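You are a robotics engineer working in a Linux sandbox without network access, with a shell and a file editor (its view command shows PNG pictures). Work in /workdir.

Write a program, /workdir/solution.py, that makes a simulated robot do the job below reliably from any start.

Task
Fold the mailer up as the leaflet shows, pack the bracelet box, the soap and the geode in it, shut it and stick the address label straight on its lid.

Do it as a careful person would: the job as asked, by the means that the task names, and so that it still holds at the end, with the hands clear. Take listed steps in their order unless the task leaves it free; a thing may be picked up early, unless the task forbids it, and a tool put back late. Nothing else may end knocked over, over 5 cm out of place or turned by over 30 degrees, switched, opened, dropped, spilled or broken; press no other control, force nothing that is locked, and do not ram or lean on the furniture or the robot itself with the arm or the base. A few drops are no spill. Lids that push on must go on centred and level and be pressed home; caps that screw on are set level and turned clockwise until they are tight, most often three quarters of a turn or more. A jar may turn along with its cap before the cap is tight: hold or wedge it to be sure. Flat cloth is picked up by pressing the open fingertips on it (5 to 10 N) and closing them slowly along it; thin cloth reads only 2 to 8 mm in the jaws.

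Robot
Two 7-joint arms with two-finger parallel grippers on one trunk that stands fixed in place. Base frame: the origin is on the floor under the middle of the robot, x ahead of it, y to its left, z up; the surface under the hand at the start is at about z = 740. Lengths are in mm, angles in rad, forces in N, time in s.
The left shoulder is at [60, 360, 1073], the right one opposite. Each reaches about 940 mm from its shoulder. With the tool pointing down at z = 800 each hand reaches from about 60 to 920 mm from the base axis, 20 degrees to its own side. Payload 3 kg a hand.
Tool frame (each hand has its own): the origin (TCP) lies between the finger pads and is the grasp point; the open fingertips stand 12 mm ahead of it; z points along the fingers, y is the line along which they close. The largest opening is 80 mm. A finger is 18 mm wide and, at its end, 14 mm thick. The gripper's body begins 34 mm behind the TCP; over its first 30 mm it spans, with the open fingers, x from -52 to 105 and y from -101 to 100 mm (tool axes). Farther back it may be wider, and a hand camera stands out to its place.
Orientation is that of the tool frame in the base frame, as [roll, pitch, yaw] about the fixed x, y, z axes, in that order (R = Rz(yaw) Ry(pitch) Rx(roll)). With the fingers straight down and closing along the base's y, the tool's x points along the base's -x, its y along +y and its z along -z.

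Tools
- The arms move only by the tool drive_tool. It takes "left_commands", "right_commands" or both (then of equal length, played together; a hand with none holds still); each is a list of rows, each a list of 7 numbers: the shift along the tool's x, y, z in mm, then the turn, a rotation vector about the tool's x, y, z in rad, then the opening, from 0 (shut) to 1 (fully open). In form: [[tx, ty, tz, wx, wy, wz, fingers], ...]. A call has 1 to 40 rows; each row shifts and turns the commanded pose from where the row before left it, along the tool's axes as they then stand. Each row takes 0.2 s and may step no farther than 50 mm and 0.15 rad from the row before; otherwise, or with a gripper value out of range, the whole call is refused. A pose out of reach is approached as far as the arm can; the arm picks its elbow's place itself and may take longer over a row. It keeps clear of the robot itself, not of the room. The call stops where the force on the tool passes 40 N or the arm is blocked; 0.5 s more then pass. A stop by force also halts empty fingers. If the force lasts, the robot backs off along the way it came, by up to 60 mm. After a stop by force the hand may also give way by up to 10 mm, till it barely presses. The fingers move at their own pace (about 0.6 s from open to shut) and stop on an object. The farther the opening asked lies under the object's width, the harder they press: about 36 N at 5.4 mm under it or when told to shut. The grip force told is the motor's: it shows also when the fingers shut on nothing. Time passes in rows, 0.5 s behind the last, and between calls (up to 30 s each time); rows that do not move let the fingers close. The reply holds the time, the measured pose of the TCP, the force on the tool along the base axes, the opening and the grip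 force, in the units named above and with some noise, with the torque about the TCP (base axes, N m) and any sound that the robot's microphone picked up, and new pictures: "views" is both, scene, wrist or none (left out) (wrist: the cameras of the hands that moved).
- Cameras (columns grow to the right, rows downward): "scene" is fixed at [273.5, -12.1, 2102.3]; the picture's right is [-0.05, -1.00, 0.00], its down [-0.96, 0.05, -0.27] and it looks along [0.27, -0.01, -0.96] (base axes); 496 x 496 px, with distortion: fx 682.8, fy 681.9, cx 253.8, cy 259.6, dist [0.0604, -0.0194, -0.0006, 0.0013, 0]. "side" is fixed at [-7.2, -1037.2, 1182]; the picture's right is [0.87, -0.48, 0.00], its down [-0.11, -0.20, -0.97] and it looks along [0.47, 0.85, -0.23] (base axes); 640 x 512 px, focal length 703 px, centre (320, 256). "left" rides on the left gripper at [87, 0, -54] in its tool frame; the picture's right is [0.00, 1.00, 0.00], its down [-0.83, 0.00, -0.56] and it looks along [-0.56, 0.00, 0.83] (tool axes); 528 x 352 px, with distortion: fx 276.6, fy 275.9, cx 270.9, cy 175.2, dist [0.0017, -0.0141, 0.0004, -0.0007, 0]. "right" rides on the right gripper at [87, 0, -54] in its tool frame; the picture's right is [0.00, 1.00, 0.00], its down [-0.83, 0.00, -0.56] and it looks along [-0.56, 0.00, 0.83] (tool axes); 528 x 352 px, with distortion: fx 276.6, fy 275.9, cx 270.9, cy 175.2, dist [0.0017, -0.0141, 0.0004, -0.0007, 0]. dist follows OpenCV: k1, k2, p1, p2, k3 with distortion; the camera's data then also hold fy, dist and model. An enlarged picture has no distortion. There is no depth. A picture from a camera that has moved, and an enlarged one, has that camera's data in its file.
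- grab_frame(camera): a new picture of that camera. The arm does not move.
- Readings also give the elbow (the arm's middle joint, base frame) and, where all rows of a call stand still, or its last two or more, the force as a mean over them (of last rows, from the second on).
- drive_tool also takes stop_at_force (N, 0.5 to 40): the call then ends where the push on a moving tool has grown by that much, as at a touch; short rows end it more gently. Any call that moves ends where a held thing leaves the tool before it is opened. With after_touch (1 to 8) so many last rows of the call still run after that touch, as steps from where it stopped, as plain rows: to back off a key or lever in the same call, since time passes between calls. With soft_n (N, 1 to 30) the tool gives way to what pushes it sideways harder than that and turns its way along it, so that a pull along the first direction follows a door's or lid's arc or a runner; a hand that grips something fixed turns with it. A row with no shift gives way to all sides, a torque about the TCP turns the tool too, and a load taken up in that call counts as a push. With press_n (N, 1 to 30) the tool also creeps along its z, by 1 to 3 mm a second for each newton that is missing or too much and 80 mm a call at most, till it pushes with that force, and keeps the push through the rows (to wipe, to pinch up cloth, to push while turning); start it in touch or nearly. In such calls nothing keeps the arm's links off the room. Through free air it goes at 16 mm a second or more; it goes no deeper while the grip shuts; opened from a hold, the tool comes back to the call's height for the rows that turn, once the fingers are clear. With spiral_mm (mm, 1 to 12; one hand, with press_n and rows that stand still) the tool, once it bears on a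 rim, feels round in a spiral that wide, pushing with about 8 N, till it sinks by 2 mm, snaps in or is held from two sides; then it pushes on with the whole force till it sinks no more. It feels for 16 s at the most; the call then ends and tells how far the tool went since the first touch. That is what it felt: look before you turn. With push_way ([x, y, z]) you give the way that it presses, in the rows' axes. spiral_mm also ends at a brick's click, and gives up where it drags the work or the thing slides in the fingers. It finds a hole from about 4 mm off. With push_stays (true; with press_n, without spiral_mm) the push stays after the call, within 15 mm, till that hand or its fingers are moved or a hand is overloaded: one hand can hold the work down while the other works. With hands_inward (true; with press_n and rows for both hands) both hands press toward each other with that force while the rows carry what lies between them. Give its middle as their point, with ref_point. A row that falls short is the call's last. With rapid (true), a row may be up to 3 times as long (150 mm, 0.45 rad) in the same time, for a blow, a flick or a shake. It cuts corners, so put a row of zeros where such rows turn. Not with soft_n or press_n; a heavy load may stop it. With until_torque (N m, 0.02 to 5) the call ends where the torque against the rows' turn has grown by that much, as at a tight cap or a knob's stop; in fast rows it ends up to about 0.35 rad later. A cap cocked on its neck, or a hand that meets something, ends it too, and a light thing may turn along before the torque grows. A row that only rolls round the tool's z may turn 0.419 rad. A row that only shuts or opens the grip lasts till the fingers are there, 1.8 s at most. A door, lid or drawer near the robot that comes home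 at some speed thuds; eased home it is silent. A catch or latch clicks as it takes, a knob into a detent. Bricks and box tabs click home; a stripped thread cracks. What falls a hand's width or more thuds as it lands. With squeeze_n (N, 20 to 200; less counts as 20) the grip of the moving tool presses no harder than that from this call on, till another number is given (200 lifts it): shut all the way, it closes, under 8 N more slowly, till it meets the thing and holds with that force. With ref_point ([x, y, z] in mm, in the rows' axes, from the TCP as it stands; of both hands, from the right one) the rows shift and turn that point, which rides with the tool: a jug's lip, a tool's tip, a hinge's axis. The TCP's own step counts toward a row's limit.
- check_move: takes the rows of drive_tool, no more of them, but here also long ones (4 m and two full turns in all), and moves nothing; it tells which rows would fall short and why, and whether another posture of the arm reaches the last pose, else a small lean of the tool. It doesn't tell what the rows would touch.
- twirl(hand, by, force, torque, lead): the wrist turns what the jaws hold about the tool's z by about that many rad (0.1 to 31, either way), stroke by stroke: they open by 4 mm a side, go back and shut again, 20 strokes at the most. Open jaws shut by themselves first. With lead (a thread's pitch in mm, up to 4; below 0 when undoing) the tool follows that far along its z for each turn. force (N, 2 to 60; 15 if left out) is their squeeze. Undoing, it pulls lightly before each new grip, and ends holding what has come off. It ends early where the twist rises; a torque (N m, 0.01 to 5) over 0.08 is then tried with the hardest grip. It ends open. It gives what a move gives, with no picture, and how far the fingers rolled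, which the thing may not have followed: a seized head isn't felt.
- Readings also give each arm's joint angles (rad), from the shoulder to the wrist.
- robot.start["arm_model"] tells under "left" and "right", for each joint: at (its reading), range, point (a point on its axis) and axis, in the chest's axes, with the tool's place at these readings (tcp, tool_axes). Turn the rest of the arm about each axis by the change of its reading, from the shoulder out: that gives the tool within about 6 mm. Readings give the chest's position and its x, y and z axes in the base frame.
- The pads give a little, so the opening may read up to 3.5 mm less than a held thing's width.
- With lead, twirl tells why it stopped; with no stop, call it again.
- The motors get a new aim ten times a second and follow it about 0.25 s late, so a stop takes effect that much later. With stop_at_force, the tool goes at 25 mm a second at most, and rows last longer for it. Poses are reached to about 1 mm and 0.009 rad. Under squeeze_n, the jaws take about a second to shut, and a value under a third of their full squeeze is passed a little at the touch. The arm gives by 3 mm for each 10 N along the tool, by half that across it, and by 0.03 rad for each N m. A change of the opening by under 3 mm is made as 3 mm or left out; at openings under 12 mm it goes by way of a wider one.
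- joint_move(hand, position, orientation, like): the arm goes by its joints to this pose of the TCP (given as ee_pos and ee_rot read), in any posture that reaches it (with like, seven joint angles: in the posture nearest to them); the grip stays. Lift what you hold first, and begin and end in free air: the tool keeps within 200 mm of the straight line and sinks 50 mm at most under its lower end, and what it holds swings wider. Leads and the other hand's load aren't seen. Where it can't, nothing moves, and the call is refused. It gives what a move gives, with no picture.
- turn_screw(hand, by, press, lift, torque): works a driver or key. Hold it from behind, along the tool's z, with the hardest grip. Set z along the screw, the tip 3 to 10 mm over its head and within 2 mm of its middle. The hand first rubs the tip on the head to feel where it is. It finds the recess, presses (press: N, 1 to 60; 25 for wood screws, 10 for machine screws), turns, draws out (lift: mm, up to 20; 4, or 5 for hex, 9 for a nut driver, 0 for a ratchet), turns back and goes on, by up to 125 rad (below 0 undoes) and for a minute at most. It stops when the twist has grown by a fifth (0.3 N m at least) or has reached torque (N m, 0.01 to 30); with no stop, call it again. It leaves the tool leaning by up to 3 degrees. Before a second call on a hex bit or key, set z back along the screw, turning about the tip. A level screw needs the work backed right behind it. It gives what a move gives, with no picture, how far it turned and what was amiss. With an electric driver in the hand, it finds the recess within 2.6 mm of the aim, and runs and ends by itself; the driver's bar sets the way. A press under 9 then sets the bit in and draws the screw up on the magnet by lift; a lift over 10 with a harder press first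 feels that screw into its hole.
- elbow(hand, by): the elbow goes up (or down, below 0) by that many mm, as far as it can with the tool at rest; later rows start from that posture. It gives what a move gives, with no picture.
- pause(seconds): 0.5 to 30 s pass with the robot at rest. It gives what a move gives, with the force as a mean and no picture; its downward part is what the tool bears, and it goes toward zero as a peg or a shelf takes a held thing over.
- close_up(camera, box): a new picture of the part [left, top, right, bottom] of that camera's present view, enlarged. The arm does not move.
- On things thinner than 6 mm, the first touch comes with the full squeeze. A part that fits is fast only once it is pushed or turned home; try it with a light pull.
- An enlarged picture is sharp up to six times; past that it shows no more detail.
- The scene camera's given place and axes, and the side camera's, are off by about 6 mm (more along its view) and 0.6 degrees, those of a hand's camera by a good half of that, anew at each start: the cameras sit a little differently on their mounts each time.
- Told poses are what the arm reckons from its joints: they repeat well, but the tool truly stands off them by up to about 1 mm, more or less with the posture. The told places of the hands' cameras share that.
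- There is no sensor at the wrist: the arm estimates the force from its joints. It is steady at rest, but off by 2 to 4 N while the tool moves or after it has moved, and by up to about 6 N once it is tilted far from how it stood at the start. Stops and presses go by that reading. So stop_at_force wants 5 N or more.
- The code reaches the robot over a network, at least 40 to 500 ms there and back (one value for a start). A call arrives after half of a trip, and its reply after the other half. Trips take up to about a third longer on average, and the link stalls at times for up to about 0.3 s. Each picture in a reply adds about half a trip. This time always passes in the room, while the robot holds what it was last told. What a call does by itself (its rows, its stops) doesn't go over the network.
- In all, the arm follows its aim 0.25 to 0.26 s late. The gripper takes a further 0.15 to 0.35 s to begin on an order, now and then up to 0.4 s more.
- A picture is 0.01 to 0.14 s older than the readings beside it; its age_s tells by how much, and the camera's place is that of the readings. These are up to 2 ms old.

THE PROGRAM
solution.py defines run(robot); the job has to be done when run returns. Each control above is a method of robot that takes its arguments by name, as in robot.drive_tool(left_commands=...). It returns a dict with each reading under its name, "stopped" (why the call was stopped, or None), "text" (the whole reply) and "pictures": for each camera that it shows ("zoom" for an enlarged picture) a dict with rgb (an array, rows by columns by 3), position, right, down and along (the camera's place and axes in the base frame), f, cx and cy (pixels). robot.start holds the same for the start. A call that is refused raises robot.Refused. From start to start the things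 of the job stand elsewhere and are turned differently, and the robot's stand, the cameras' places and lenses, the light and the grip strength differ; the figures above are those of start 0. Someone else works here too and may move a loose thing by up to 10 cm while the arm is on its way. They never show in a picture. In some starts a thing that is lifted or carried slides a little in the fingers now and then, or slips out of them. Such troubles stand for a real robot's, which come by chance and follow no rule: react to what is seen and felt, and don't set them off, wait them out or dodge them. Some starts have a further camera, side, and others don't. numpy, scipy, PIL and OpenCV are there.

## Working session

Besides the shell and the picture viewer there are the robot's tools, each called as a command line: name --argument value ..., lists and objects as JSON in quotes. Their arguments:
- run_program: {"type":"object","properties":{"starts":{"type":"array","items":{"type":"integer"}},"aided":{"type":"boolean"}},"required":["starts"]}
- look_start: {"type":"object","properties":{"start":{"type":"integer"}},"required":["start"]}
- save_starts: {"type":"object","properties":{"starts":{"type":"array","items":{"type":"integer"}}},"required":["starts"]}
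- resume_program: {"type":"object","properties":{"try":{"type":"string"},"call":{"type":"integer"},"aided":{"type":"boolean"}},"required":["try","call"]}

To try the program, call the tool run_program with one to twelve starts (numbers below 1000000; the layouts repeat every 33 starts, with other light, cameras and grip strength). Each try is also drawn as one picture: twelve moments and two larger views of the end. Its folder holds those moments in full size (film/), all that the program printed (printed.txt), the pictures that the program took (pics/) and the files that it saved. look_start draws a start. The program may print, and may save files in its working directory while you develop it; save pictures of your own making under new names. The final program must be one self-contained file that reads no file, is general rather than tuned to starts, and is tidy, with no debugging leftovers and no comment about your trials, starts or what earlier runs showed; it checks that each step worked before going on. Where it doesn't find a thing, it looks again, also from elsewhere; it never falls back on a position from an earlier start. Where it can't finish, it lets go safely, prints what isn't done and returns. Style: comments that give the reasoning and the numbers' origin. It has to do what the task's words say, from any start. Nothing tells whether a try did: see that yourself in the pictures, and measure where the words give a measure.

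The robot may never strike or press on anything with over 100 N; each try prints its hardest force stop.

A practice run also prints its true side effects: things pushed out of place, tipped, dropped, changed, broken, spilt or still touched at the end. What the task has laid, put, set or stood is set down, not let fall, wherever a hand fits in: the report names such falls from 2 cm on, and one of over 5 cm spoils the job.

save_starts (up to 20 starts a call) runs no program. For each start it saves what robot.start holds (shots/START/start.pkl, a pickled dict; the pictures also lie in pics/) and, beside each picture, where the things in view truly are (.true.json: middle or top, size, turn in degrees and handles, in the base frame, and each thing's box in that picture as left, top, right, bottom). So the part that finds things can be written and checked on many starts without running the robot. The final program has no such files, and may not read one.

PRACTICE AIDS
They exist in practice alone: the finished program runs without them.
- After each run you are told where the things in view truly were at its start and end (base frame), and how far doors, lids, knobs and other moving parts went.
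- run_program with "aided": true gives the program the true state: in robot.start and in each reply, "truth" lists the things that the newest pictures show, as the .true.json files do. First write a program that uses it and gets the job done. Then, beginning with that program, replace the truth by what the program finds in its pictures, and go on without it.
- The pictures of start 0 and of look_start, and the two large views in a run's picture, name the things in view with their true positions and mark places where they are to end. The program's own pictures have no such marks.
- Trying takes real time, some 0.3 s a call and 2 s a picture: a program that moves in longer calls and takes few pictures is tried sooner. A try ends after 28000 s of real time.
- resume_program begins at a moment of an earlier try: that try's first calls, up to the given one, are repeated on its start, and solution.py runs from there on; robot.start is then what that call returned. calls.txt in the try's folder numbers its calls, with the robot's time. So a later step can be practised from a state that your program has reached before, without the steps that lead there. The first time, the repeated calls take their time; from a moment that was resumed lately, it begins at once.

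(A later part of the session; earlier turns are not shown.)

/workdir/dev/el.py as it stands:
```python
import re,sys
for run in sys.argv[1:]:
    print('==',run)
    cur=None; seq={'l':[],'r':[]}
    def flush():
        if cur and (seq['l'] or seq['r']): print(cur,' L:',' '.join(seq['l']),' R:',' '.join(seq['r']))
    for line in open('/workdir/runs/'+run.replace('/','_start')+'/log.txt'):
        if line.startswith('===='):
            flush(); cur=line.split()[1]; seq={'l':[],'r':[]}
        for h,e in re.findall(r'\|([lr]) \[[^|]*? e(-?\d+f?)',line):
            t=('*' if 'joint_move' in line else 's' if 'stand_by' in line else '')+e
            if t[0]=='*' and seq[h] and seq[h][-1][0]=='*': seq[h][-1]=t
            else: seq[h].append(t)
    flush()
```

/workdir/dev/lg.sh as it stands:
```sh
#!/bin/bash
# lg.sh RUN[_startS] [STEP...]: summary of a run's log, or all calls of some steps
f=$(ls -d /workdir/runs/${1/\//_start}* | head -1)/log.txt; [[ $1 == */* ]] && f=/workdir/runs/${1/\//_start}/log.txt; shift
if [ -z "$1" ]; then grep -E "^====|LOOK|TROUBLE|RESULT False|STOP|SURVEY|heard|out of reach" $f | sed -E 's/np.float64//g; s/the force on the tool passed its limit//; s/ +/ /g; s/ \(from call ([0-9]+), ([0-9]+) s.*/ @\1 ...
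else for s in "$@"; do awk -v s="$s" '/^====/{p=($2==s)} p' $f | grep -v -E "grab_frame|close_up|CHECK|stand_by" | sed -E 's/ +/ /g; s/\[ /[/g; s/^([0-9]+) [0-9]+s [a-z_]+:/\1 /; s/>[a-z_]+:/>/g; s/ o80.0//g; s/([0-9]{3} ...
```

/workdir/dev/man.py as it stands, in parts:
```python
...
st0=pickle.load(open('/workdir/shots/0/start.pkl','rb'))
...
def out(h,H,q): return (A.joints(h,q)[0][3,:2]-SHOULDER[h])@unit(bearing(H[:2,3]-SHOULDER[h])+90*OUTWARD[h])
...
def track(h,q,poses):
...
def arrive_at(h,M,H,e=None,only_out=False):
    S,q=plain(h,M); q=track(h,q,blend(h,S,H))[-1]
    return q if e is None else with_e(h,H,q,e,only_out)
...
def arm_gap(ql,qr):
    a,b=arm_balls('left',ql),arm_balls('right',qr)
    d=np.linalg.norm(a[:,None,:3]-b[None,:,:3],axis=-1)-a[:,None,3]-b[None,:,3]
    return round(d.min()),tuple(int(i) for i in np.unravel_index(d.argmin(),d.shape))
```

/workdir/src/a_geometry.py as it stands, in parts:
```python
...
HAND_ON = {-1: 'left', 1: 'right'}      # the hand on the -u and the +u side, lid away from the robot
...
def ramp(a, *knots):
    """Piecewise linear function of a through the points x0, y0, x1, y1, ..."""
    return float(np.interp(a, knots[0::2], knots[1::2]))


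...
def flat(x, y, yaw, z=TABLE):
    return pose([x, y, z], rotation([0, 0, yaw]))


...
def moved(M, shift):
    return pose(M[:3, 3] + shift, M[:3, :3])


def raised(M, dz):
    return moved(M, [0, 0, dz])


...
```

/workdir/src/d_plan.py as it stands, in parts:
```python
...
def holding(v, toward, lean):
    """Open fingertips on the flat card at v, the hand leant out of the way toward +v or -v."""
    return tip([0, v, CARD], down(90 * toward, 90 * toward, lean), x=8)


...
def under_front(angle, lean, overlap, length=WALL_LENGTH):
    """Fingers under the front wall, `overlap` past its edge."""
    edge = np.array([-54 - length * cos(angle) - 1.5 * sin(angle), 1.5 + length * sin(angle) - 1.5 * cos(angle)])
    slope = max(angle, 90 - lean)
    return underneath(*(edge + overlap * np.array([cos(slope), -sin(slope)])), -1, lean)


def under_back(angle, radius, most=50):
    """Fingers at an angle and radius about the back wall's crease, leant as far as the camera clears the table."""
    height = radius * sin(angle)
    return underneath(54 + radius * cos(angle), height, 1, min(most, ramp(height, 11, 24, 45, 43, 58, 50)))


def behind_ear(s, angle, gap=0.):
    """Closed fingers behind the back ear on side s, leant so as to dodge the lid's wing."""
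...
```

```bash
cd /workdir; cat src/a_*.py; cat dev/man.py
```

```text
"""Folds a flat mailer, packs three goods in it, shuts it and sticks the address label on.

Lengths are in mm and angles in degrees. The mailer's frame has its origin on the table under
the middle of the base, u toward the right wall, v toward the lid and z up.

The mailer is followed by fitting a hinged model of it to its outline in the pictures. Each step
looks, acts, looks again and is repeated if the model does not show what the step was for.
"""
from itertools import islice

import cv2
import numpy as np
from scipy import ndimage
from scipy.spatial.transform import Rotation

HANDS = ('left', 'right')
HAND_ON = {-1: 'left', 1: 'right'}      # the hand on the -u and the +u side, lid away from the robot
OUTWARD = {'left': 1, 'right': -1}      # each hand's own side along the robot's y
SHOULDER = {'left': np.array([60., 360.]), 'right': np.array([60., -360.])}
TABLE = 740.                            # as told; the hands feel for it where a millimetre matters


class Trouble(Exception):
    """A step did not go as it should."""


class Knock(Trouble):
    """The robot stopped a move because a hand met something."""


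# ---------------------------------------------------------------- poses

def sin(a):
    return np.sin(np.radians(a))


def cos(a):
    return np.cos(np.radians(a))


def unit(a):
    return np.array([cos(a), sin(a)])


def bearing(d):
    return np.degrees(np.arctan2(d[1], d[0]))


def wrap(a, low=-180., span=360.):
    return (a - low) % span + low


def ramp(a, *knots):
    """Piecewise linear function of a through the points x0, y0, x1, y1, ..."""
    return float(np.interp(a, knots[0::2], knots[1::2]))


def rotation(vector):
    return cv2.Rodrigues(np.radians(np.asarray(vector, float)))[0]


def pose(p, R=np.eye(3)):
    M = np.eye(4)
    M[:3, :3], M[:3, 3] = R, p
    return M


def flat(x, y, yaw, z=TABLE):
    return pose([x, y, z], rotation([0, 0, yaw]))


def apply(M, points):
    return np.asarray(points, float) @ M[:3, :3].T + M[:3, 3]


def moved(M, shift):
    return pose(M[:3, 3] + shift, M[:3, :3])


def raised(M, dz):
    return moved(M, [0, 0, dz])


def down(camera, lean_to=0., lean=0.):
    """A hand that points down, its camera toward the bearing `camera`, its top leant toward `lean_to`."""
    return rotation(lean * np.array([-sin(lean_to), cos(lean_to), 0])) @ rotation([0, 0, camera]) @ np.diag([1., -1, -1])


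def tip(p, R, x=0., y=0.):
    """The tool pose that puts the point (x, y) of the fingertips' end plane at p."""
    return pose(np.asarray(p, float) - R @ [x, y, 12], R)


def finger_edge(p, R, toward, opening):
    """The tool pose that puts the outer bottom edge of the finger facing `toward` at p."""
    return tip(p, R, y=np.sign(R[:2, 1] @ toward) * (opening / 2 + 14))


def hand_balls(opening):
    """The hand as balls (x, y, z, radius) in the tool frame, sized from pictures of it."""
    balls = [(0, s * (opening / 2 + y), z, r) for s in (1, -1) for y, z, r in ((7, 3, 9), (10, -10, 9), (16, -25, 11))]
    balls += [(0, y, -54, 21) for y in np.linspace(-80, 80, 9)] + [(0, y, -82, 27) for y in np.linspace(-75, 75, 7)]
    balls += [(92, 0, -67, 19), (70, 0, -82, 9), (50, 0, -95, 9), (-40, 0, -65, 17), (-40, 0, -82, 17)]
    balls += [(3, -55, -135, 30), (0, 0, -135, 46), (0, 0, -170, 46), (0, 0, -205, 54), (0, 0, -245, 54)]
    return np.array(balls, float)


def box_distance(frame, half, points):
    q = np.abs((points - frame[:3, 3]) @ frame[:3, :3]) - half
    return np.linalg.norm(np.maximum(q, 0), axis=-1) + np.minimum(q.max(-1), 0)


# ---------------------------------------------------------------- the mailer's model

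CARD = 3.
SIDE = {-1: 'left ', 1: 'right '}


def cut_blank():
    """name: (parent, point on the crease, way out from the crease, outline), measured on the flat blank."""
    def both(half):
        return half + [(-u, v) for u, v in half[::-1]]
    panels = {
        'base': (None, None, None, both([(93, -54), (93, 54)])),
        'front': ('base', (0, -54), (0, -1), both([(90.5, -111.5), (90.5, -54)])),
        'back': ('base', (0, 54), (0, 1), both([(90.5, 54), (90.5, 111.5)])),
        'lid': ('back', (0, 111.5), (0, 1), both([(82.5, 111.5), (82.5, 215.5)])),
        'tuck': ('lid', (0, 215.5), (0, 1), both([(77, 215.5), (77, 245), (75.5, 253), (71, 260), (63, 265.2), (53, 266.8)]))}
    ear = [(90, 56.8), (135.2, 56.8), (139.2, 61), (139.2, 93.5), (114.3, 107.7), (90, 109.3)]
    wing = [(81.3, 114), (89.7, 115.2), (97.7, 118.8), (105.4, 124.5), (114.5, 134), (123.5, 146.5), (130.4, 158.5),
            (130.4, 191.5), (81.3, 209.2)]
    for s, side in SIDE.items():
        for name, parent, outline in (
                ('back ear', 'back', ear), ('front ear', 'front', [(u, -v) for u, v in ear]), ('wing', 'lid', wing),
                ('outer', 'base', [(93, -55.3), (151, -55.3), (151, 55.3), (93, 55.3)]),
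                ('top', side + 'outer', [(151, -51.2), (158, -51), (158, 51), (151, 51.2)]),
                ('inner', side + 'top', [(158, -51), (213.2, -47.9), (213.2, 47.9), (158, 51)])):
            panels[side + name] = (parent, (s * outline[0][0], 0), (s, 0), [(s * u, v) for u, v in outline])
    return panels


PANELS = cut_blank()
OUTLINE = {name: np.c_[panel[3], np.full(len(panel[3]), CARD / 2)] for name, panel in PANELS.items()}


def rim_samples(name):
    """Points along a panel's rim, with the rim's outward normal and whether the rim is a crease there."""
    corners = OUTLINE[name]
    creases = [(point, way) for other, (parent, point, way, _) in PANELS.items() if parent and name in (other, parent)]
    rows = []
    for a, b in zip(corners, np.roll(corners, -1, 0)):
        length = np.linalg.norm(b - a)
        normal = np.cross(b - a, [0, 0, 1]) / length
        normal *= np.sign(normal @ (a - corners.mean(0)))
        crease = any(abs(normal[:2] @ way) > .99 and abs((a[:2] - point) @ way) < 1.5 for point, way in creases)
        count = int(length // 6)
        rows += [[*(a + (b - a) * (i + .5) / count), *normal, crease] for i in range(count)]
    return np.array(rows)


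RIM = {name: rim_samples(name) for name in PANELS}
BLANK_POINTS = np.vstack([rim[::3, :3] for rim in RIM.values()])


def frame_of(state):
    """A mailer's state is a dict of x, y, yaw and the fold angle of each panel that is not flat."""
    return flat(state['x'], state['y'], state['yaw'])


def panel_frames(state):
    frames = {'base': frame_of(state)}
    for name, (parent, point, way, _) in PANELS.items():
        if parent:
            frames[name] = frames[parent]
            if state.get(name):
                R = rotation(np.array([way[1], -way[0], 0]) * state[name])
                hinge = np.array([*point, CARD / 2])
                frames[name] = frames[parent] @ pose(hinge - R @ hinge, R)
    return frames


def panel_boxes(state):
    return [(frame @ pose((OUTLINE[name].max(0) + OUTLINE[name].min(0)) / 2), np.ptp(OUTLINE[name], axis=0) / 2 + [0, 0, CARD / 2])
            for name, frame in panel_frames(state).items()]


def middle_of(state):
    points = np.vstack([apply(frame, OUTLINE[name]) for name, frame in panel_frames(state).items()])
    return (points.max(0) + points.min(0)) / 2


exec(open('/workdir/dev/tv.py').read())
import types
st0=pickle.load(open('/workdir/shots/0/start.pkl','rb'))
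A=Arms(types.SimpleNamespace(start=st0),Room())
def fk(h,q):
    m=st0['arm_model'][h]; M=pose([0,0,1073.2])
    for p,a,at,x in zip(m['point'],m['axis'],m['at'],q):
        R=rotation(np.degrees(x-at)*np.array(a)); M=M@pose(p-R@p,R)
    return M@pose(m['tcp'],np.array(m['tool_axes']).T)
def ik(h,H,q,n=200):
    lo,hi=np.transpose(st0['arm_model'][h]['range']); q=np.array(q,float)
    for i in range(n):
        M=fk(h,q); p,a=A.joints(h,q); e=np.r_[(H[:3,3]-M[:3,3])/300,Rotation.from_matrix(H[:3,:3]@M[:3,:3].T).as_rotvec()]
        if np.linalg.norm(e)<2e-4: break
        J=np.r_[np.cross(a,M[:3,3]-p).T/300,a.T]; dq=J.T@np.linalg.solve(J@J.T+1e-4*np.eye(6),e)
        q=np.clip(q+dq*min(1,.2/np.abs(dq).max()),lo,hi)
    return q,np.linalg.norm(e)*300
def out(h,H,q): return (A.joints(h,q)[0][3,:2]-SHOULDER[h])@unit(bearing(H[:2,3]-SHOULDER[h])+90*OUTWARD[h])
def manifold(h,H,q):
    lo,hi=np.transpose(st0['arm_model'][h]['range']); res=[]
    for sg in (1,-1):
        x=q.copy(); last=None; part=[]
        for k in range(200):
            p,a=A.joints(h,x); d=np.linalg.svd(np.c_[a,np.cross(p,a)/500].T)[2][-1]
            d*= sg*np.sign(d[6]) if last is None else np.sign(d@last); last=d
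            x=ik(h,H,x+.05*d,3)[0]
            if min((x-lo).min(),(hi-x).min())<.02: break
            part.append(x)
        res=part[::-1]+[q] if sg==1 else res+part
    return res
np.set_printoptions(precision=2,suppress=True)
def showman(h,H,q0,every=12):
    q,e=ik(h,H,q0)
    if e>1: print('  none',e); return
    for x in manifold(h,H,q)[::every]: print('  ',x,round(out(h,H,x)))

def track(h,q,poses):
    res=[]; lo,hi=np.transpose(st0['arm_model'][h]['range'])
    for H in poses:
        for i in range(30):
            M=fk(h,q); p,a=A.joints(h,q); e=np.r_[(H[:3,3]-M[:3,3])/300,Rotation.from_matrix(H[:3,:3]@M[:3,:3].T).as_rotvec()]
            if np.linalg.norm(e)<3e-4: break
            J=np.r_[np.cross(a,M[:3,3]-p).T/300,a.T]; dq=J.T@np.linalg.solve(J@J.T+1e-4*np.eye(6),e); q=np.clip(q+dq*min(1,.05/np.abs(dq).max()),lo,hi)
        res.append(q)
    return res
def plain(h,M):
    S=camera_pose(h,apply(M,[0,50,45]),105*OUTWARD[h],46,420); b=np.radians(bearing(S[:2,3]-SHOULDER[h]))
    q=ik(h,S,[-b*OUTWARD[h],0,0,2.1,0,1,-1])[0]
    return S,min(manifold(h,S,q),key=lambda x:abs(x[2]))
def with_e(h,H,q,e,only_out=False):
    if only_out and out(h,H,q)>e-50: return q
    lo,hi=np.transpose(st0['arm_model'][h]['range']); sg=np.sign(e-out(h,H,q))
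    for k in range(60):
        if sg*(out(h,H,q)-e)>=0: break
        p,a=A.joints(h,q); d=.05*np.linalg.svd(np.c_[a,np.cross(p,a)/500].T)[2][-1]
        x=max(q+d,q-d,key=lambda x:sg*out(h,H,x))
        if sg*(out(h,H,x)-out(h,H,q))<=0 or min((x-lo).min(),(hi-x).min())<.1: break
        q=ik(h,H,x,3)[0]
    return q
def arrive_at(h,M,H,e=None,only_out=False):
    S,q=plain(h,M); q=track(h,q,blend(h,S,H))[-1]
    return q if e is None else with_e(h,H,q,e,only_out)
def arm_balls(h,q):
    p,a=A.joints(h,q); w=p[4]; f=-a[4]*np.sign(-a[4]@(w-p[3])); side=-a[5] if h=='left' else a[5]*np.sign(st0['arm_model'][h]['axis'][5][1])
    T=fk(h,q); fl=T[:3,3]-207*T[:3,2]
    b=[[*w,55],[*(w+85*side),50],[*(w+85*side-70*f),32],[*(w+80*side-130*f),30],[*(w-200*f),58],[*(w-260*f),60],[*(w-320*f),62],[*p[3],65],[*fl,50],[*(fl-50*T[:3,2]),50],[*(fl+60*T[:3,2]),46]]
    return np.array(b)
def arm_gap(ql,qr):
    a,b=arm_balls('left',ql),arm_balls('right',qr)
    d=np.linalg.norm(a[:,None,:3]-b[None,:,:3],axis=-1)-a[:,None,3]-b[None,:,3]
    return round(d.min()),tuple(int(i) for i in np.unravel_index(d.argmin(),d.shape))
```

```bash
cd /workdir; cat > dev/gaps1.py <<'EOF'
exec(open('/workdir/dev/man.py').read())
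import sys
def front_case(M,eL,eR):
    HL=M@holding(10,1,23); ql=arrive_at('left',M,raised(HL,28),eL); ql=track('left',ql,[HL])[-1]
    first=16.5
    H0=raised(M@under_front(first,26,8,74),15); qr=arrive_at('right',M,H0,eR)
    path=[M@under_front(angle, ramp(angle, 20, 26, 60, 35, 130, 40), ramp(angle, 20, 8, 140, 12)) for angle in np.linspace(first+6,140,9)]
    qs=track('right',qr,path)
    g=[arm_gap(ql,q) for q in qs]
    return min(g), round(out('left',HL,ql)), round(out('right',H0,qr)), ql, qs[-1]
def back_case(M,eL,eR):
    HR=M@holding(-28,-1,18); qr=arrive_at('right',M,raised(HR,28),eR); qr=track('right',qr,[HR])[-1]
    H0=M@under_back(33,235); ql=arrive_at('left',M,H0,eL)
    path=[M@under_back(*p) for p in [(33,125),(60,125),(82,125),(84,100,45),(84,72,45),(100,54,45),(116,51,45),(124,50,45),(131,49,42),(136,48,40)]]
    qs=track('left',ql,path)
    g=[arm_gap(q,qr) for q in qs]
    return min(g), round(out('left',H0,ql)), round(out('right',HR,qr)), qs[-1], qr
if __name__=='__main__':
  for x,y in ((470,50),(470,-130),(520,-70),(570,-70),(610,140),(610,-130),(470,140)):
    M=flat(x,y,0); print('place',x,y)
    for eL,eR in ((100,100),(200,50),(200,100),(200,200),(150,150),(250,100)):
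        f=front_case(M,eL,eR); b=back_case(M,eL,eR)
        print('  ',eL,eR,'front',f[:3],'back',b[:3])
EOF
time python3 dev/gaps1.py
```

```text
place 470 50
   100 100 front ((9, (1, 1)), 112, 101) back ((59, (1, 8)), 102, 104)
   200 50 front ((76, (8, 1)), 200, 54) back ((19, (1, 1)), 205, 57)
   200 100 front ((77, (8, 1)), 200, 101) back ((72, (1, 8)), 205, 104)
   200 200 front ((101, (10, 10)), 200, 183) back ((72, (1, 8)), 205, 201)
   150 150 front ((87, (1, 1)), 153, 152) back ((63, (1, 8)), 156, 152)
   250 100 front ((77, (8, 1)), 204, 101) back ((72, (1, 8)), 205, 104)
place 470 -130
   100 100 front ((74, (8, 1)), 104, 104) back ((6, (1, 1)), 103, 109)
   200 50 front ((79, (8, 1)), 201, 50) back ((-45, (1, 1)), 203, 64)
   200 100 front ((74, (8, 1)), 201, 104) back ((0, (1, 1)), 203, 109)
   200 200 front ((101, (10, 10)), 201, 202) back ((73, (1, 8)), 203, 202)
   150 150 front ((87, (8, 1)), 149, 151) back ((67, (1, 8)), 156, 150)
   250 100 front ((74, (8, 1)), 249, 104) back ((-1, (1, 1)), 217, 109)
place 520 -70
   100 100 front ((69, (1, 1)), 103, 102) back ((32, (1, 1)), 101, 107)
   200 50 front ((75, (8, 1)), 200, 51) back ((-20, (1, 1)), 201, 61)
   200 100 front ((76, (8, 1)), 200, 102) back ((25, (1, 1)), 201, 107)
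   200 200 front ((101, (10, 10)), 200, 202) back ((81, (1, 8)), 201, 200)
   150 150 front ((101, (10, 10)), 151, 153) back ((72, (1, 8)), 151, 151)
   250 100 front ((76, (8, 1)), 251, 102) back ((30, (1, 1)), 247, 107)
place 570 -70
   100 100 front ((62, (1, 1)), 104, 102) back ((27, (1, 1)), 104, 106)
   200 50 front ((74, (8, 1)), 199, 53) back ((-11, (1, 1)), 205, 57)
   200 100 front ((81, (8, 1)), 199, 102) back ((26, (1, 1)), 205, 106)
   200 200 front ((101, (10, 10)), 199, 201) back ((92, (1, 8)), 205, 202)
   150 150 front ((100, (1, 1)), 150, 153) back ((63, (1, 1)), 153, 151)
   250 100 front ((81, (8, 1)), 247, 102) back ((37, (1, 1)), 250, 106)
place 610 140
   100 100 front ((18, (1, 1)), 108, 104) back ((63, (1, 8)), 101, 101)
   200 50 front ((70, (1, 1)), 200, 49) back ((47, (1, 1)), 202, 53)
   200 100 front ((80, (1, 1)), 200, 104) back ((78, (1, 1)), 202, 101)
   200 200 front ((101, (10, 10)), 200, 204) back ((83, (1, 8)), 202, 196)
   150 150 front ((75, (1, 1)), 154, 152) back ((71, (1, 8)), 154, 150)
   250 100 front ((101, (10, 10)), 252, 104) back ((84, (1, 1)), 250, 101)
place 610 -130
   100 100 front ((79, (1, 1)), 102, 104) back ((9, (1, 1)), 102, 105)
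   200 50 front ((75, (8, 1)), 196, 54) back ((-7, (1, 1)), 203, 56)
   200 100 front ((82, (8, 1)), 196, 104) back ((18, (1, 1)), 203, 105)
   200 200 front ((101, (10, 10)), 196, 202) back ((82, (1, 1)), 203, 201)
   150 150 front ((101, (10, 10)), 149, 152) back ((47, (1, 1)), 150, 154)
   250 100 front ((82, (8, 1)), 211, 104) back ((39, (1, 1)), 251, 105)
place 470 140
   100 100 front ((-19, (1, 1)), 117, 101) back ((59, (1, 8)), 103, 102)
   200 50 front ((75, (8, 1)), 197, 53) back ((54, (1, 1)), 206, 54)
   200 100 front ((98, (1, 1)), 197, 101) back ((72, (1, 8)), 206, 102)
   200 200 front ((101, (10, 10)), 197, 203) back ((72, (1, 8)), 206, 199)
   150 150 front ((86, (1, 1)), 156, 151) back ((61, (1, 8)), 151, 151)
   250 100 front ((99, (8, 1)), 208, 101) back ((89, (1, 8)), 250, 102)
real	0m40.829s
user	0m40.620s
sys	0m0.114s
```

```bash
cd /workdir; for r in runs/08[3-7]_start* runs/092_start*; do n=$(basename $r); echo "== $n"; python3 dev/el.py ${n:0:3}/${n#*start} 2>/dev/null | grep -E "^ ?(3|4|5) " | cut -c1-170; done
```

```text
== 083_start0
3  L: 104 112 111 111 105 s-49f 109 114 114 s-50f  R: 103 103 101 102 103 100 s100 205 203 203 206 s86 202 236 236 234 s93
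4  L: 47 *104 104 104 105 105 101 s159  R: 138 137 137 s81
5  L: 220 219 280 280 296 s157 294 230 230 294 s143  R: 163 164 164 165 s104
== 083_start11
3  L: 125 129 127 127 123 s-75f 130 136 134 s-85f  R: 97 98 97 97 96 97 s86 197 196 195 199 s66 195 230 231 229 s82
4  L: 77 81 80 78 78 75 s-91f  R: 134 131 130 s66
5  L: 135 142 215 215 225 s91 204 176 177 212 s-169f  R: 158 159 158 160 s87
== 083_start14
3  L: 218 214 213 213 s223  R: 24 *105 104 104 101 101 102 s101 195 223 223 228 s101
4  L: 118 124 122 117 117 112 s212  R: 131 127 125 s89
5  L: 255 255 303 302 312 s204 311 262 262 310 s191  R: 165 165 164 165 s115
== 083_start18
3  L: 122 126 125 118 s-111f 126 134 133 133 s-129f  R: -149f *-82f -122f -123f -124f -124f -121f s40 -133f *-81f -126f -127f -126f -126f -122f s40 -105f *-72f -99f -99f 
4  L: -163f *-132f -155f -155f -151f -151f -148f s175  R: -99f *-84f -99f -100f s-120f
5  L: 222 222 284 284 301 s167 298 236 236 298 s154  R: -130f *-82f -127f -128f -128f s-127f
== 083_start4
3  L: 218 216 216 215 s244  R: -148f *-77f -126f -127f -124f -123f -118f s106 168 224 223 211 s95
4  L: 123 128 127 122 122 113 s230  R: -113f *-78f -124f -125f s-157f
5  L: 277 279 308 308 322 s224 321 259 260 322 s213  R: -131f *-84f -136f -136f -137f s-157f
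== 084_start4
== 085_start0
3  L: 93 102 101 102 s-37f  R: 1 2 1 1 1 0 s-2f 84 88 144 144 110 s1f
4  L: 32 33 32 32 32 31 s-40f  R: 74 78 77 s-1f
5  L: 76 83 117 117 135 s-88f 129 130 131 141 s-84f  R: 80 83 82 84 s-15f
== 085_start1
3  L: 100 108 107 107 s-78f  R: -17 -16 -17 -16 -16 -15 s-3f 16 20 55 55 33 s-11f
4  L: 57 58 57 55 55 52 s-80f  R: 56 60 59 s-10f
5  L: 86 96 133 134 149 s-177f 141 130 130 135 s-144f  R: 41 49 49 51 s-18f
== 085_start14
3  L: 211 211 211 210 s220  R: 27 26 27 25 25 24 s-6f 115 117 181 180 157 s-0f
4  L: 113 119 117 112 112 107 s204  R: 87 87 87 s-2f
5  L: 250 250 299 299 309 s199 309 259 258 306 s184  R: 103 104 103 105 s-34f
== 085_start8
3  L: 106 114 113 113 s-42f  R: -56 -56 -62 -59 -59 -58 s3 12 15 55 55 32 s2
4  L: 43 44 43 42 42 40 s-47f  R: 25 28 26 s1
5  L: 95 103 143 143 161 s-103f 155 147 147 167 s-98f  R: 18 22 21 23 s3f
== 085_start9
3  L: -78 -83 -83 -83 s114f  R: -22 -25 -25 -24 -24 -23 s0f 35 40 178 178 154 s-7f
4  L: -83 -84 -85 -79 -79 -79 s132f  R: 80 80 79 s-10f
5  L: 165f 171f 242f 242f 249f s121f 235f 220f 221f 239f s101f  R: 93 95 95 97 s-45f
== 086_start1
== 087_start0
3  L: 92 101 100 100 s-34f  R: -174f -146f -105f -79f -78f -107f s19 -105f -112f -99f -99f -111f s-124f
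4  L: 24 24 23 45 45 43 s-51f  R: -96f -94f -94f s-109f
5  L: 96 104 147 147 164 s-119f 156 216 216 280 s124  R: -125f -122f -122f -123f s-105f
== 087_start1
3  L: 81 91 89 89 s-43f  R: -87 -90 -85 -60 -59 -57 s28f -36 -36 -6 -5 -13 s20f
4  L: 24 25 26 29 29 27 s-46f  R: 4 10 8 s24f
5  L: 47 57 69 69 90 s-101f 79 204 204 286 s120  R: -15 -10 -11 -10 s31f
== 087_start2
3  L: 207 204 203 203 s199  R: -17 -19 -18 -23 -22 -22 s0f 25 30 70 71 43 s-6f
4  L: 120 126 125 122 122 119 s185  R: 58 61 60 s-5f
5  L: 246 242 284 284 311 s183 310 233 233 311 s169  R: 38 45 43 43 s-8f
== 087_start3
3  L: -113f -119f -120f -120f -118f *-77f s124 s123 -110f -123f -123f s-153f  R: -5 2 10 33 34 31 s-30f 48 44 77 77 59 s-38f 40 44 s-39f 55 145 237 237 221 s104
4  L: 64 65 64 61 62 62 s-87f  R: -116f -125f -126f s-153f
5  L: 104 113 182 182 203 s80 s83 238 211 211 237 s78 234 163 163 239 s76  R: -125f -130f -126f s-151f 129 133 132 135 s-151f
== 087_start5
3  L: 21 32 31 23 *101 s-104f 108 114 112 113 s-120f  R: 53 54 53 52 51 46 *107 s195 98 101 102 100 100 94 s178 231 229 272 272 266 s172
4  L: 84 87 86 83 83 80 s-126f  R: 156 154 153 s162
5  L: 104 117 194 195 211 s88 268 189 189 276 s93  R: 160 159 158 160 s169
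== 087_start8
3  L: 110 115 113 113 s-45f  R: -57 -58 -58 -61 -60 -58 s2f 11 14 53 53 31 s1
4  L: 36 42 42 41 41 39 s-46f  R: 24 24 24 s2
5  L: 92 101 142 142 160 s-101f 151 145 145 162 s-92f  R: 14 15 15 17 s4f
== 092_start0
3  L: 45 53 52 53 s2f  R: -18 -19 -17 -17 -17 -17 s-0f 56 62 189 189 180 s-4f *-1f
4  L: -18 -19 -21 -18 -18 -18 s3f  R: 93 93 93 s-2f *2f
5  L: 17 22 55 55 65 s-22f *-2f 34 31 31 36 s-1f  R: 53 56 55 53 s-5f
== 092_start3
3  L: 49 58 57 51 s-12f 51 63 62 62 s-9f  R: -15 -16 -16 -16 -16 -13 s5f -20 -21 -21 -21 -20 -24 s7f -3 -1 33 33 16 s-4f
4  L: -5 -4 -4 -4 -3 -3 s-9f  R: 43 50 49 s-2f
5  L: 16 24 52 52 60 s-44f *-1f 17 10 10 8 s21f *0f s3f 13 9 9 8 s-2f s2f 14 -2 -2 -2 s19f *-0f s5f 13 -1 -1 14 s8f  R: 20 28 27 27 20 s3f -0 -1 1 s-2f 20 24 23 15 s1f 0 
== 092_start4
3  L: 25 34 34 33 20 s3f 19 28 28 16 s10f s-2f 26 37 36 22 s3f s-4f 30 41 40 24 s-2f s-7f 31 43 41 26 s-4f  R: 4 3 3 3 3 3 s-2f 89 126 210 209 205 s-157f *-0f 44 98 187 1
== 092_start5
3  L: 44 52 51 51 s-4f  R: -11 -12 -13 -12 -12 -12 s3f -14 -12 19 19 7 s-8f
4  L: -4 -5 -6 -6 -5 -6 s-1f  R: 40 51 50 s-4f
5  L: -7 -8 25 25 33 s-36f *-7f 11 -1 -1 -0 s-7f s2f 9 -13 -13 -10 s23f *-1f s6f s3f 3f s3f s1f 1f s-1f  R: 7 17 15 15 9 s6f 3 5 6 s-1f 10 15 14 9 s7f s-1f s-3f -3f *-7f 
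== 092_start7
3  L: 45 55 55 55 s-3f  R: -18 -18 -18 -17 -17 -16 s1f 3 6 40 40 22 s-9f
4  L: -8 -9 -9 -9 -9 -9 s-3f  R: 49 57 56 s-7f
5  L: 8 13 45 44 51 s-35f *0f 16 7 8 21 s2f  R: 28 36 36 36 s-10f
== 092_start8
3  L: 57 62 61 62 s-3f  R: -18 -19 -18 -18 -18 -17 s2f 63 67 178 178 172 s10 *2
4  L: -12 -13 -14 -13 -13 -13 s-1f  R: 29 30 26 s2
5  L: 24 26 57 57 70 s-23f *-3f 35 36 36 39 s-1f  R: 25 30 24 25 s3f
```

```bash
cd /workdir
cat > dev/gaps2.py <<'EOF'
exec(open('/workdir/dev/man.py').read())
lo,hi=np.transpose(st0['arm_model']['left']['range']); print(lo,hi)
def ear(s,M,e):
    h=HAND_ON[s]; st=M@behind_ear(s,0,16); H0=moved(st,s*25*M[:3,0])
    q=arrive_at(h,M,H0,e,True)
    path=[st]+[M@behind_ear(s,a) for a in np.linspace(0,140,11)]+[M@behind_ear(s,a) for a in (125,110,95,80,65)]
    qs=np.array(track(h,q,path)); lo,hi=np.transpose(st0['arm_model'][h]['range'])
    return 'e%4d q6min %.2f lim %.2f q5 %.2f..%.2f'%(out(h,H0,q),np.abs(qs[:,5]).min(),min((qs-lo).min(),(hi-qs).min()),qs[:,4].min(),qs[:,4].max())
for x,y in ((470,-30),(470,100),(470,200),(540,200),(610,200),(610,100),(610,-30),(540,60)):
    M=flat(x,y,-90); print(x,y)
    for e in (0,150,220): print('   ',e,'L',ear(-1,M,e),' | R',ear(1,M,e))
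EOF
time python3 dev/gaps2.py; grep -h "places" runs/09*/log.txt runs/08[3-7]*/log.txt | sort | uniq | head -20
```

```text
[-2.86 -1.73 -2.86  0.1  -2.86 -0.58 -3.65] [2.86 1.73 2.86 3.04 2.86 3.12 2.08]
470 -30
    0 L e  12 q6min 0.00 lim 0.10 q5 1.89..2.76  | R e   7 q6min 0.00 lim 0.09 q5 1.82..2.77
    150 L e 153 q6min 0.01 lim 0.00 q5 1.89..2.86  | R e 156 q6min 0.00 lim 0.00 q5 1.66..2.86
    220 L e 198 q6min 0.01 lim 0.00 q5 2.40..2.86  | R e 220 q6min 0.21 lim 0.00 q5 0.34..1.02
470 100
    0 L e  14 q6min 0.02 lim 0.09 q5 1.70..2.77  | R e  26 q6min 0.02 lim 0.10 q5 1.94..2.76
    150 L e 154 q6min 0.00 lim 0.00 q5 1.37..2.86  | R e 150 q6min 0.01 lim 0.00 q5 2.19..2.86
    220 L e 220 q6min 0.10 lim 0.00 q5 0.14..0.90  | R e 172 q6min 0.01 lim 0.00 q5 2.55..2.86
470 200
    0 L e  23 q6min 0.10 lim 0.24 q5 1.49..2.63  | R e 185 q6min 0.02 lim 0.00 q5 0.92..2.20
    150 L e 152 q6min 0.09 lim 0.00 q5 0.14..1.55  | R e 185 q6min 0.02 lim 0.00 q5 0.92..2.20
    220 L e 220 q6min 0.02 lim 0.00 q5 0.13..0.78  | R e 185 q6min 0.02 lim 0.00 q5 0.92..2.20
540 200
    0 L e  41 q6min 0.01 lim 0.55 q5 1.31..2.31  | R e 102 q6min 0.02 lim 0.28 q5 0.94..1.38
    150 L e 153 q6min 0.00 lim 0.00 q5 0.76..1.19  | R e 102 q6min 0.02 lim 0.28 q5 0.94..1.38
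    220 L e 222 q6min 0.02 lim 0.17 q5 0.01..0.66  | R e 183 q6min 0.01 lim 0.29 q5 -1.22..-0.71
610 200
    0 L e  59 q6min 0.01 lim 0.43 q5 1.09..1.69  | R e  69 q6min 0.01 lim 0.56 q5 0.77..0.96
    150 L e 153 q6min 0.01 lim 0.35 q5 0.49..0.95  | R e 151 q6min 0.01 lim 0.49 q5 -0.48..-0.02
    220 L e 222 q6min 0.01 lim 0.35 q5 -0.27..0.27  | R e 212 q6min 0.35 lim 0.20 q5 -1.69..-1.42
610 100
    0 L e  60 q6min 0.00 lim 0.45 q5 1.18..1.44  | R e  72 q6min 0.01 lim 0.55 q5 0.94..1.28
    150 L e 150 q6min 0.04 lim 0.40 q5 0.57..1.07  | R e 151 q6min 0.00 lim 0.43 q5 0.13..0.64
    220 L e 222 q6min 0.00 lim 0.38 q5 -0.39..0.27  | R e 220 q6min 0.02 lim 0.43 q5 -1.17..-1.08
610 -30
    0 L e  64 q6min 0.00 lim 0.57 q5 1.05..1.44  | R e  64 q6min 0.00 lim 0.51 q5 1.17..1.46
    150 L e 151 q6min 0.00 lim 0.43 q5 0.41..0.87  | R e 152 q6min 0.00 lim 0.45 q5 0.52..0.99
    220 L e 221 q6min 0.02 lim 0.43 q5 -0.83..-0.26  | R e 220 q6min 0.01 lim 0.42 q5 -0.57..0.12
540 60
    0 L e  39 q6min 0.00 lim 0.46 q5 1.52..2.38  | R e  58 q6min 0.02 lim 0.24 q5 1.55..2.29
    150 L e 152 q6min 0.01 lim 0.00 q5 0.81..1.27  | R e 152 q6min 0.06 lim 0.00 q5 0.98..1.63
    220 L e 220 q6min 0.03 lim 0.24 q5 -0.18..0.76  | R e 197 q6min 0.11 lim 0.26 q5 -0.46..0.52
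real	0m14.569s
user	0m14.307s
sys	0m0.098s
```

```bash
cd /workdir; W=170 dev/lg.sh 092/8 8 | head -50; cat dev/el.py; sed -n 1,200p dev/build.py
```

```text
==== 8 fold the left ears (from call 229, 432 s, real 493 s)
231 1659>1655>1536 travel 12 |r [571 24.3 782.5] F[-2 -1 0] e-19
232 1659>1655>1537 land 3 |r [570 24.9 759.8] F[-1 -1 0]
233 1659>1655>1537 land 12 |r [570 24.2 754.9] F[-4 -2 23] e-21
235 1662>1672 travel 38 |l [664 361 782.2] F[1 1 0] o0.0 e92
236 1662>1673 move 3 |l [664 336 783.8] F[0 1 0] o0.0
237 1662>1675 move 22 |l [589 275 773.8] F[-1 2 0] o0.0 e6
238 1662>1676 pause pause |l [589 275 773.8] F[-1 2 0] o0.0 e6 |r [570 24.3 754.9] F[-4 -2 23] e-20
239 1662>1677 move 10 |l [599 328 782.8] F[0 0 1] o0.0 e223 WRIST
240 1662>1678 move 8 |l [599 367 842.6] F[0 1 0] o0.0 e213 WRIST
 TROUBLE no clear way for the left hand
251 2052 withdraw pause |l [599 367 842.6] F[0 1 0] o0.0 e213 WRIST |r [570 24.3 754.9] F[-4 -2 23] e-20
252 2052 withdraw 11 |r [568 22.1 797.7] F[-1 -1 -1] e-20
280 2052 withdraw pause |l [599 367 842.3] F[0 1 0] o0.0 e213 WRIST |r [567 12.3 1048.5] F[-2 0 0] e-4
307 2052 withdraw pause |l [599 367 842.3] F[0 1 0] o0.0 e213 WRIST |r [567 12.3 1049.6] F[-2 0 -1] e-4
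334 2052 withdraw pause |l [599 367 842.3] F[0 1 0] o0.0 e213 WRIST |r [567 12.3 1049.8] F[-2 -1 -1] e-5
import re,sys
for run in sys.argv[1:]:
    print('==',run)
    cur=None; seq={'l':[],'r':[]}
    def flush():
        if cur and (seq['l'] or seq['r']): print(cur,' L:',' '.join(seq['l']),' R:',' '.join(seq['r']))
    for line in open('/workdir/runs/'+run.replace('/','_start')+'/log.txt'):
        if line.startswith('===='):
            flush(); cur=line.split()[1]; seq={'l':[],'r':[]}
        for h,e in re.findall(r'\|([lr]) \[[^|]*? e(-?\d+f?)',line):
            t=('*' if 'joint_move' in line else 's' if 'stand_by' in line else '')+e
            if t[0]=='*' and seq[h] and seq[h][-1][0]=='*': seq[h][-1]=t
            else: seq[h].append(t)
    flush()
"""build.py [final] | [run=NNN step=K] [last=K] [tries=N] [trace=a,b]"""
import sys,glob,pickle,base64
src=''.join(open(f).read()+'\n' for f in sorted(glob.glob('/workdir/src/[a-f]_*.py')))
import re
src=re.sub(r'\n{4,}','\n\n\n',src).rstrip()+'\n'
if 'final' not in sys.argv:
    a=dict(x.split('=') for x in sys.argv[1:])
    state,first='',0
    if 'run' in a:
        d="/workdir/runs/"+a["run"].replace("/","_start") if "/" in a["run"] else glob.glob("/workdir/runs/"+a["run"]+"_*")[0]
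        raw=open(f"{d}/state_{a['step']}.pkl",'rb').read(); first=pickle.loads(raw)['call']; state=base64.b64encode(raw).decode()
        print('resume',d.split('/')[-1],first)
    src+=f"\nFIRST_CALL={first}\nSHIFT={a.get('shift',0)}\nLAST_STEP={a.get('last',99)}\nMAX_TRIES={a.get('tries',9)}\nTRACE={[t for t in a.get('trace','').split(',') if t]}\nSPLIT={[t for t in a.get('split','').split(',') if t]}\nSTATE={state!r}\nARM_MODEL={pickle.load(open('/workdir/shots/0/start.pkl','rb'))['arm_model']!r}\n"+open('/workdir/dev/z_dev.py').read()+('\n'+open('/workdir/dev/'+a['exp']+'.py').read() if 'exp' in a else '')
compile(src,'solution.py','exec')
open('/workdir/solution.py','w').write(src)
```

```bash
cd /workdir; cat dev/z_dev.py; ls dev; cat dev/ed.py; tail -n 30 $(ls -t dev/x*.py | head -1)
```

```text
# ======== development wrapper (not part of the final program)
import pickle, sys, time, traceback, base64
np.set_printoptions(precision=1, suppress=True, linewidth=250)
LOG = open('log.txt', 'w', buffering=1)
TN = {'front': 'front wall', 'back': 'back wall', 'lid': 'lid', 'tuck': 'tuck flap'}
for _s in ('left ', 'right '):
    TN.update({_s + a: _s + b for a, b in (('back ear', 'back ear'), ('front ear', 'front ear'), ('wing', 'lid wing'), ('outer', 'outer wall'), ('top', 'wall top'), ('inner', 'inner wall'))})
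SHORT = {n: (n[0].upper() if ' ' not in n else n[0] + ''.join(w[0] for w in n.split()[1:])) for n in TN}


def log(*a):
    print(*a, file=LOG)


class Spy:
    def __init__(self, robot):
        self._r, self.start, self.Refused = robot, robot.start, robot.Refused
        self.n, self.truth, self.t, self.fresh, self.pics = FIRST_CALL, {}, 0, set(), 0
        self.seen, self.moved = {}, 0
        self.take(robot.start)

    def take(self, r):
        if r.get('truth'):
            self.fresh = {t['name'] for t in r['truth']}
        for t in r.get('truth') or []:
            self.truth[t['name']] = t
            if r.get('pictures'):
                self.seen[t['name']] = self.n
            self.seen.setdefault(t['name'], -1)

    def state(self):
        m = self.truth.get('mailer')
        if not m:
            return None
        st = {'x': m['centre'][0], 'y': m['centre'][1], 'yaw': m['yaw']}
        st.update({n: self.truth['mailer ' + t]['now'] for n, t in TN.items() if 'mailer ' + t in self.truth and self.seen['mailer ' + t] >= self.moved})
        return st

    def __getattr__(self, name):
        def call(**kw):
            keys = [k for k in kw if k.endswith('_commands')]
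            if name == 'drive_tool' and len(kw[keys[0]]) > 2 and any(f'{f.name}:{f.lineno}'.startswith(tuple(SPLIT)) for f in traceback.extract_stack()) \
                    and not any(f.name == 'travel' for f in traceback.extract_stack()):
                for i in range(0, len(kw[keys[0]]), 2):
                    r = call(**{**kw, **{k: kw[k][i:i + 2] for k in keys}})
                    if r['stopped']:
                        break
                return r
            where = '>'.join(f'{f.name}:{f.lineno}' for f in traceback.extract_stack()[:-1] if f.name in Job.__dict__ and f.name not in ('attempt', 'view'))
            via = [f.name for f in traceback.extract_stack()[:-1] if f.name in Arms.__dict__][:1]
            try:
                r = getattr(self._r, name)(**kw)
            except self.Refused as e:
                self.n += 1
                log(self.n, where, name, 'STOP REFUSED', str(e)[:200])
                raise
            self.n += 1
            self.take(r)
            self.t = r.get('time', self.t)
            if name == 'check_move':
                if 'fall short' in r['text']:
                    log(self.n, where, 'CHECK', r['text'][:230].replace('\n', ' / '))
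                return r
            if name in ('grab_frame', 'close_up'):
                self.pics += 1
                log(self.n, name, kw['camera'], 'pic', self.pics)
                return r
            self.moved = self.n
            hands = [h for h in HANDS if h + '_commands' in kw or kw.get('hand') == h]
            rows = max([len(kw[h + '_commands']) for h in hands if h + '_commands' in kw] or [0])
            heard = [l[:260] for l in r['text'].splitlines() if not l.startswith(('stops so far', 'time', 'left_', 'right_', 'chest', 'left joints', 'right joints', 'stopped'))]
            log(self.n, f'{self.t:.0f}s', where, *via, rows or name, *[
                f"|{h[0]} {np.array(r[h + '_ee_pos'])} F{np.rint(r[h + '_force']).astype(int)} o{r[h + '_opening']:.1f}" + (f" e{(np.array(r[h + '_elbow'][:2]) - SHOULDER[h]) @ unit(bearing(r[h + '_ee_pos'][:2] - SHOULDER[h]) + 90 * OUTWARD[h]):.0f}" + ('f' if r[h + '_joint angles'][1] < 0 else '') + (' WRIST' if abs(r[h + '_joint angles'][4]) > 1.7 and r[h + '_joint angles'][5] < -.1 else '') if rows > 5 or not rows else '') for h in (HANDS if SPLIT else hands or HANDS)],
                *heard, *(['STOP', r['stopped'][:90]] if r['stopped'] else []))
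            if TRACE and any(k in where for k in TRACE) and hands:
                self.n += 1
                self.pics += 1
                self.take(self._r.grab_frame(camera='scene'))
                log(self.n, '      true', fmt(self.state()) if 'label' not in where else [self.truth.get('address label', {}).get(k) for k in ('centre', 'yaw', 'tilt')] + [r['right_grip_force']])
            return r
        return call


def fmt(st, other=None):
    if st is None:
        return '-'
    return ' '.join(f"{SHORT.get(k, k)}={v:.0f}" + (f"({wrap(v - other[k]):+.1f})" if other and k in other and abs(wrap(v - other[k])) > (.9 if k in ('x', 'y', 'yaw') else 2.5) else '')
                    for k, v in st.items() if abs(v) > .6 or k in ('x', 'y', 'yaw') or other and abs(other.get(k, 0)) > 2.5)


SPY = None
_follow, _view_init, _measure = follow, View.__init__, measure_good


def view_init(self, picture, camera, balls):
    _view_init(self, picture, camera, balls)
    self.meta = dict(n=SPY.n, pic=SPY.pics, camera=camera.name, balls=balls, error=camera.error.copy(), gain=camera.gain)


View.__init__ = view_init


def follow(views, guesses, spread):
    t0 = time.process_time()
    st = _follow(views, guesses, spread)
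    tr = SPY.state()
    pickle.dump(dict(views=[v.meta for v in views], guesses=guesses, spread=spread, truth=tr, found=st, fresh=SPY.fresh), open(f'look_{SPY.n}.pkl', 'wb'))
    log('   LOOK', fmt(st and {**dict.fromkeys(['x', 'y', 'yaw', *TN], 0.), **st}, tr), '' if st else 'FAILED true: ' + fmt(tr), f'[{time.process_time() - t0:.1f}s', f'{agreement(views, st):.2f}]' if st else ']')
    return st


def measure_good(view, name, near, floor=TABLE):
    g = _measure(view, name, near, floor)
    t = SPY.truth.get(name)
    if view.meta['n'] == SPY.n:
        pickle.dump(dict(view=view.meta, name=name, near=near, floor=floor, truth=t), open(f'good_{SPY.n}.pkl', 'wb'))
        log('   GOOD', name, None if g is None else (g[:2, 3], round(bearing(g[:, 0]))), t and (t['centre'], t['yaw'], t['tilt']))
    return g


_slid = Job.slid_by


def slid_by(self):
    name, held, mark = self.carried
    s = _slid(self)
    t = SPY.truth.get(name)
    log('   SLID', name, s, 'mark', round(mark, 1), 'true', t and np.array(t['centre']) - apply(self.arms.pose('left') @ held, [0, 0, 9]))
    return s


Job.slid_by = slid_by
_patches = white_patches


def white_patches(view, frame, reach, least_light=1.):
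    found = _patches(view, frame, reach, least_light)
    if least_light == 1.:
        t = SPY.truth.get('address label', {})
        log('   LOOK label', view.camera.name, view.meta['pic'], [(p[:2, 3], round(bearing(p[:, 0]), 1)) for p in found], 'frame', frame[:3, 3], round(bearing(frame[:, 1])), 'true', t.get('centre'), t.get('yaw'), t.get('tilt'))
    return found


def run(robot):
    global SPY, STATE, FIRST_CALL, TRACE, SPLIT, LAST_STEP
    fresh = robot.start['time'] < 1
    if fresh and STATE:
        STATE, FIRST_CALL, TRACE, SPLIT, LAST_STEP = '', 0, [], [], 99
    SPY = spy = Spy(robot)
    first = 0
    if STATE:
        spy.start = {**spy.pause(seconds=.5), 'arm_model': pickle.loads(base64.b64decode(STATE)).get('arm_model') or ARM_MODEL}
    job = Job(spy)
    if STATE:
        saved = pickle.loads(base64.b64decode(STATE))
        first = saved['index'] + SHIFT
        job.room.__dict__.update(saved['room'])
        if job.room.clutter is not None:
            job.room.clutter = ndimage.distance_transform_edt(~np.unpackbits(job.room.clutter)[:job.room.GRID[..., 0].size].reshape(job.room.GRID.shape[:2]).astype(bool)) * job.room.CELL
        for name, d in saved['cameras'].items():
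            job.cameras[name].__dict__.update(d)
        job.__dict__.update(saved['job'])
        job.arms.jaws, job.arms.load = saved['jaws'], saved['load']
        job.overview = job.view('scene')
    if 'experiment' in globals() and STATE:
        try:
            experiment(job)
        except Exception:
            print(traceback.format_exc()[-900:])
        return
    steps = job.steps()
    t0 = time.time()
    for index, (what, place, step, tries) in enumerate(steps):
        if index < first:
            continue
        room = dict(job.room.__dict__)
        if room['clutter'] is not None:
            room['clutter'] = np.packbits(room['clutter'] == 0)
        pickle.dump(dict(index=index, call=spy.n, room=room, cameras={n: c.__dict__ for n, c in job.cameras.items()}, jaws=job.arms.jaws, load=job.arms.load,
                         job={k: v for k, v in job.__dict__.items() if k not in ('robot', 'room', 'arms', 'cameras', 'overview')}), open(f'state_{index}.pkl', 'wb'))
        if index > LAST_STEP:
            break
        log(f'==== {index} {what} (from call {spy.n}, {spy.t:.0f} s, real {time.time() - t0:.0f} s)')

        def logged(attempt):
            try:
                ok = step(attempt)
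            except Trouble as t:
                log('   TROUBLE', t)
                raise
            log('   RESULT', ok)
            return ok
        try:
            ok = job.attempt(what, place, logged, min(tries, MAX_TRIES))
        except Exception:
            print(traceback.format_exc()[-900:])
            log(traceback.format_exc())
            return
        if index == 0 and ok:
            log('   SURVEY', fmt(job.room.mailer, spy.state()), 'edge', job.room.edge, job.places, {n: c.error for n, c in job.cameras.items()})
            log('   ', {n: (g[:2, 3], round(bearing(g[:, 0])), spy.truth.get(n, {}).get('centre'), spy.truth.get(n, {}).get('yaw')) for n, g in job.room.goods.items()},
                job.room.label[:3, 3], bearing(job.room.label[:, 0]), spy.truth.get('address label'))
        if not ok:
            print('FAILED at', index, what)
            break
    else:
        print('ALL DONE')
    print(f'{spy.n} calls, {spy.t:.0f} s, real {time.time() - t0:.0f} s')
build.py
dry.py
dryall.sh
ed.py
el.py
gaps1.py
gaps2.py
geo.py
lay.py
lg.sh
lib0.py
man.py
mont.py
old
plan_test.py
sq.sh
tr.sh
tv.py
u.py
x1.py
x2.py
x3.py
x4.py
z_dev.py
def sub(path, *pairs):
    path='/workdir/src/'+{'a':'a_geometry','b':'b_vision','c':'c_motion','d':'d_plan','e':'e_steps','f':'f_run'}[path]+'.py' if len(path)==1 else path
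    s=open(path).read()
    for a,b in pairs:
        assert s.count(a)==1,(s.count(a),a)
        s=s.replace(a,b)
    open(path,'w').write(s)
def between(path, start, end, text):
    path='/workdir/src/'+{'a':'a_geometry','b':'b_vision','c':'c_motion','d':'d_plan','e':'e_steps','f':'f_run'}[path]+'.py'
    s=open(path).read()
    assert s.count(start)==1,(s.count(start),start)
    i=s.index(start); j=s.index(end,i+1)
    open(path,'w').write(s[:i]+text+s[j:])
    arms.grip('right', 40.)
    M = where()
    kinds = [(42, 0.), (36, 1.8), (45, 0.), (42, 1.8)]
    out = {kind: [] for kind in kinds}
    errs = {kind: [] for kind in kinds}
    for k in range(128):
        kind = z, asked = kinds[k % 4]
        handle = tip([rng.uniform(22, 30), -54 + rng.uniform(-1.5, 1.5), z + rng.uniform(-1, 1)], down(180 + rng.uniform(-1, 1)))
        arms.move({'right': M @ handle}, 8)
        arms.grip('right', asked, squeeze_n=20)
        opening = arms.opening('right')
        goal = flat(550 + rng.uniform(-20, 20), 61 + rng.uniform(-15, 15), -90 + rng.uniform(-12, 12))
        arms.move({'right': goal @ handle}, 12)
        arms.grip('right', 30.)
        M = where()
        E = np.linalg.inv(goal) @ M
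        if abs(E[1, 3]) > 7:
            for n, way in enumerate(([0, 0, -6], [0, 0, -6], [0, 0, -6], [0, 0, -6])):
                arms.move({'right': moved(arms.aim['right'], way)}, 2)
                arms.grip('right', 42. + 12 * n)
                M, before = where(), M
                if abs((np.linalg.inv(before) @ M)[1, 3]) < 3:
                    break
            else:
                print('stays stuck'); break
            out[kind].append((k, round(E[1, 3]), n + 1))
        else:
            errs[kind].append([abs(E[0, 3]), abs(bearing(E[:, 0])), opening])
    for kind in kinds:
        print(kind, out[kind], len(errs[kind]), np.max(errs[kind], 0), np.mean(errs[kind], 0))
```

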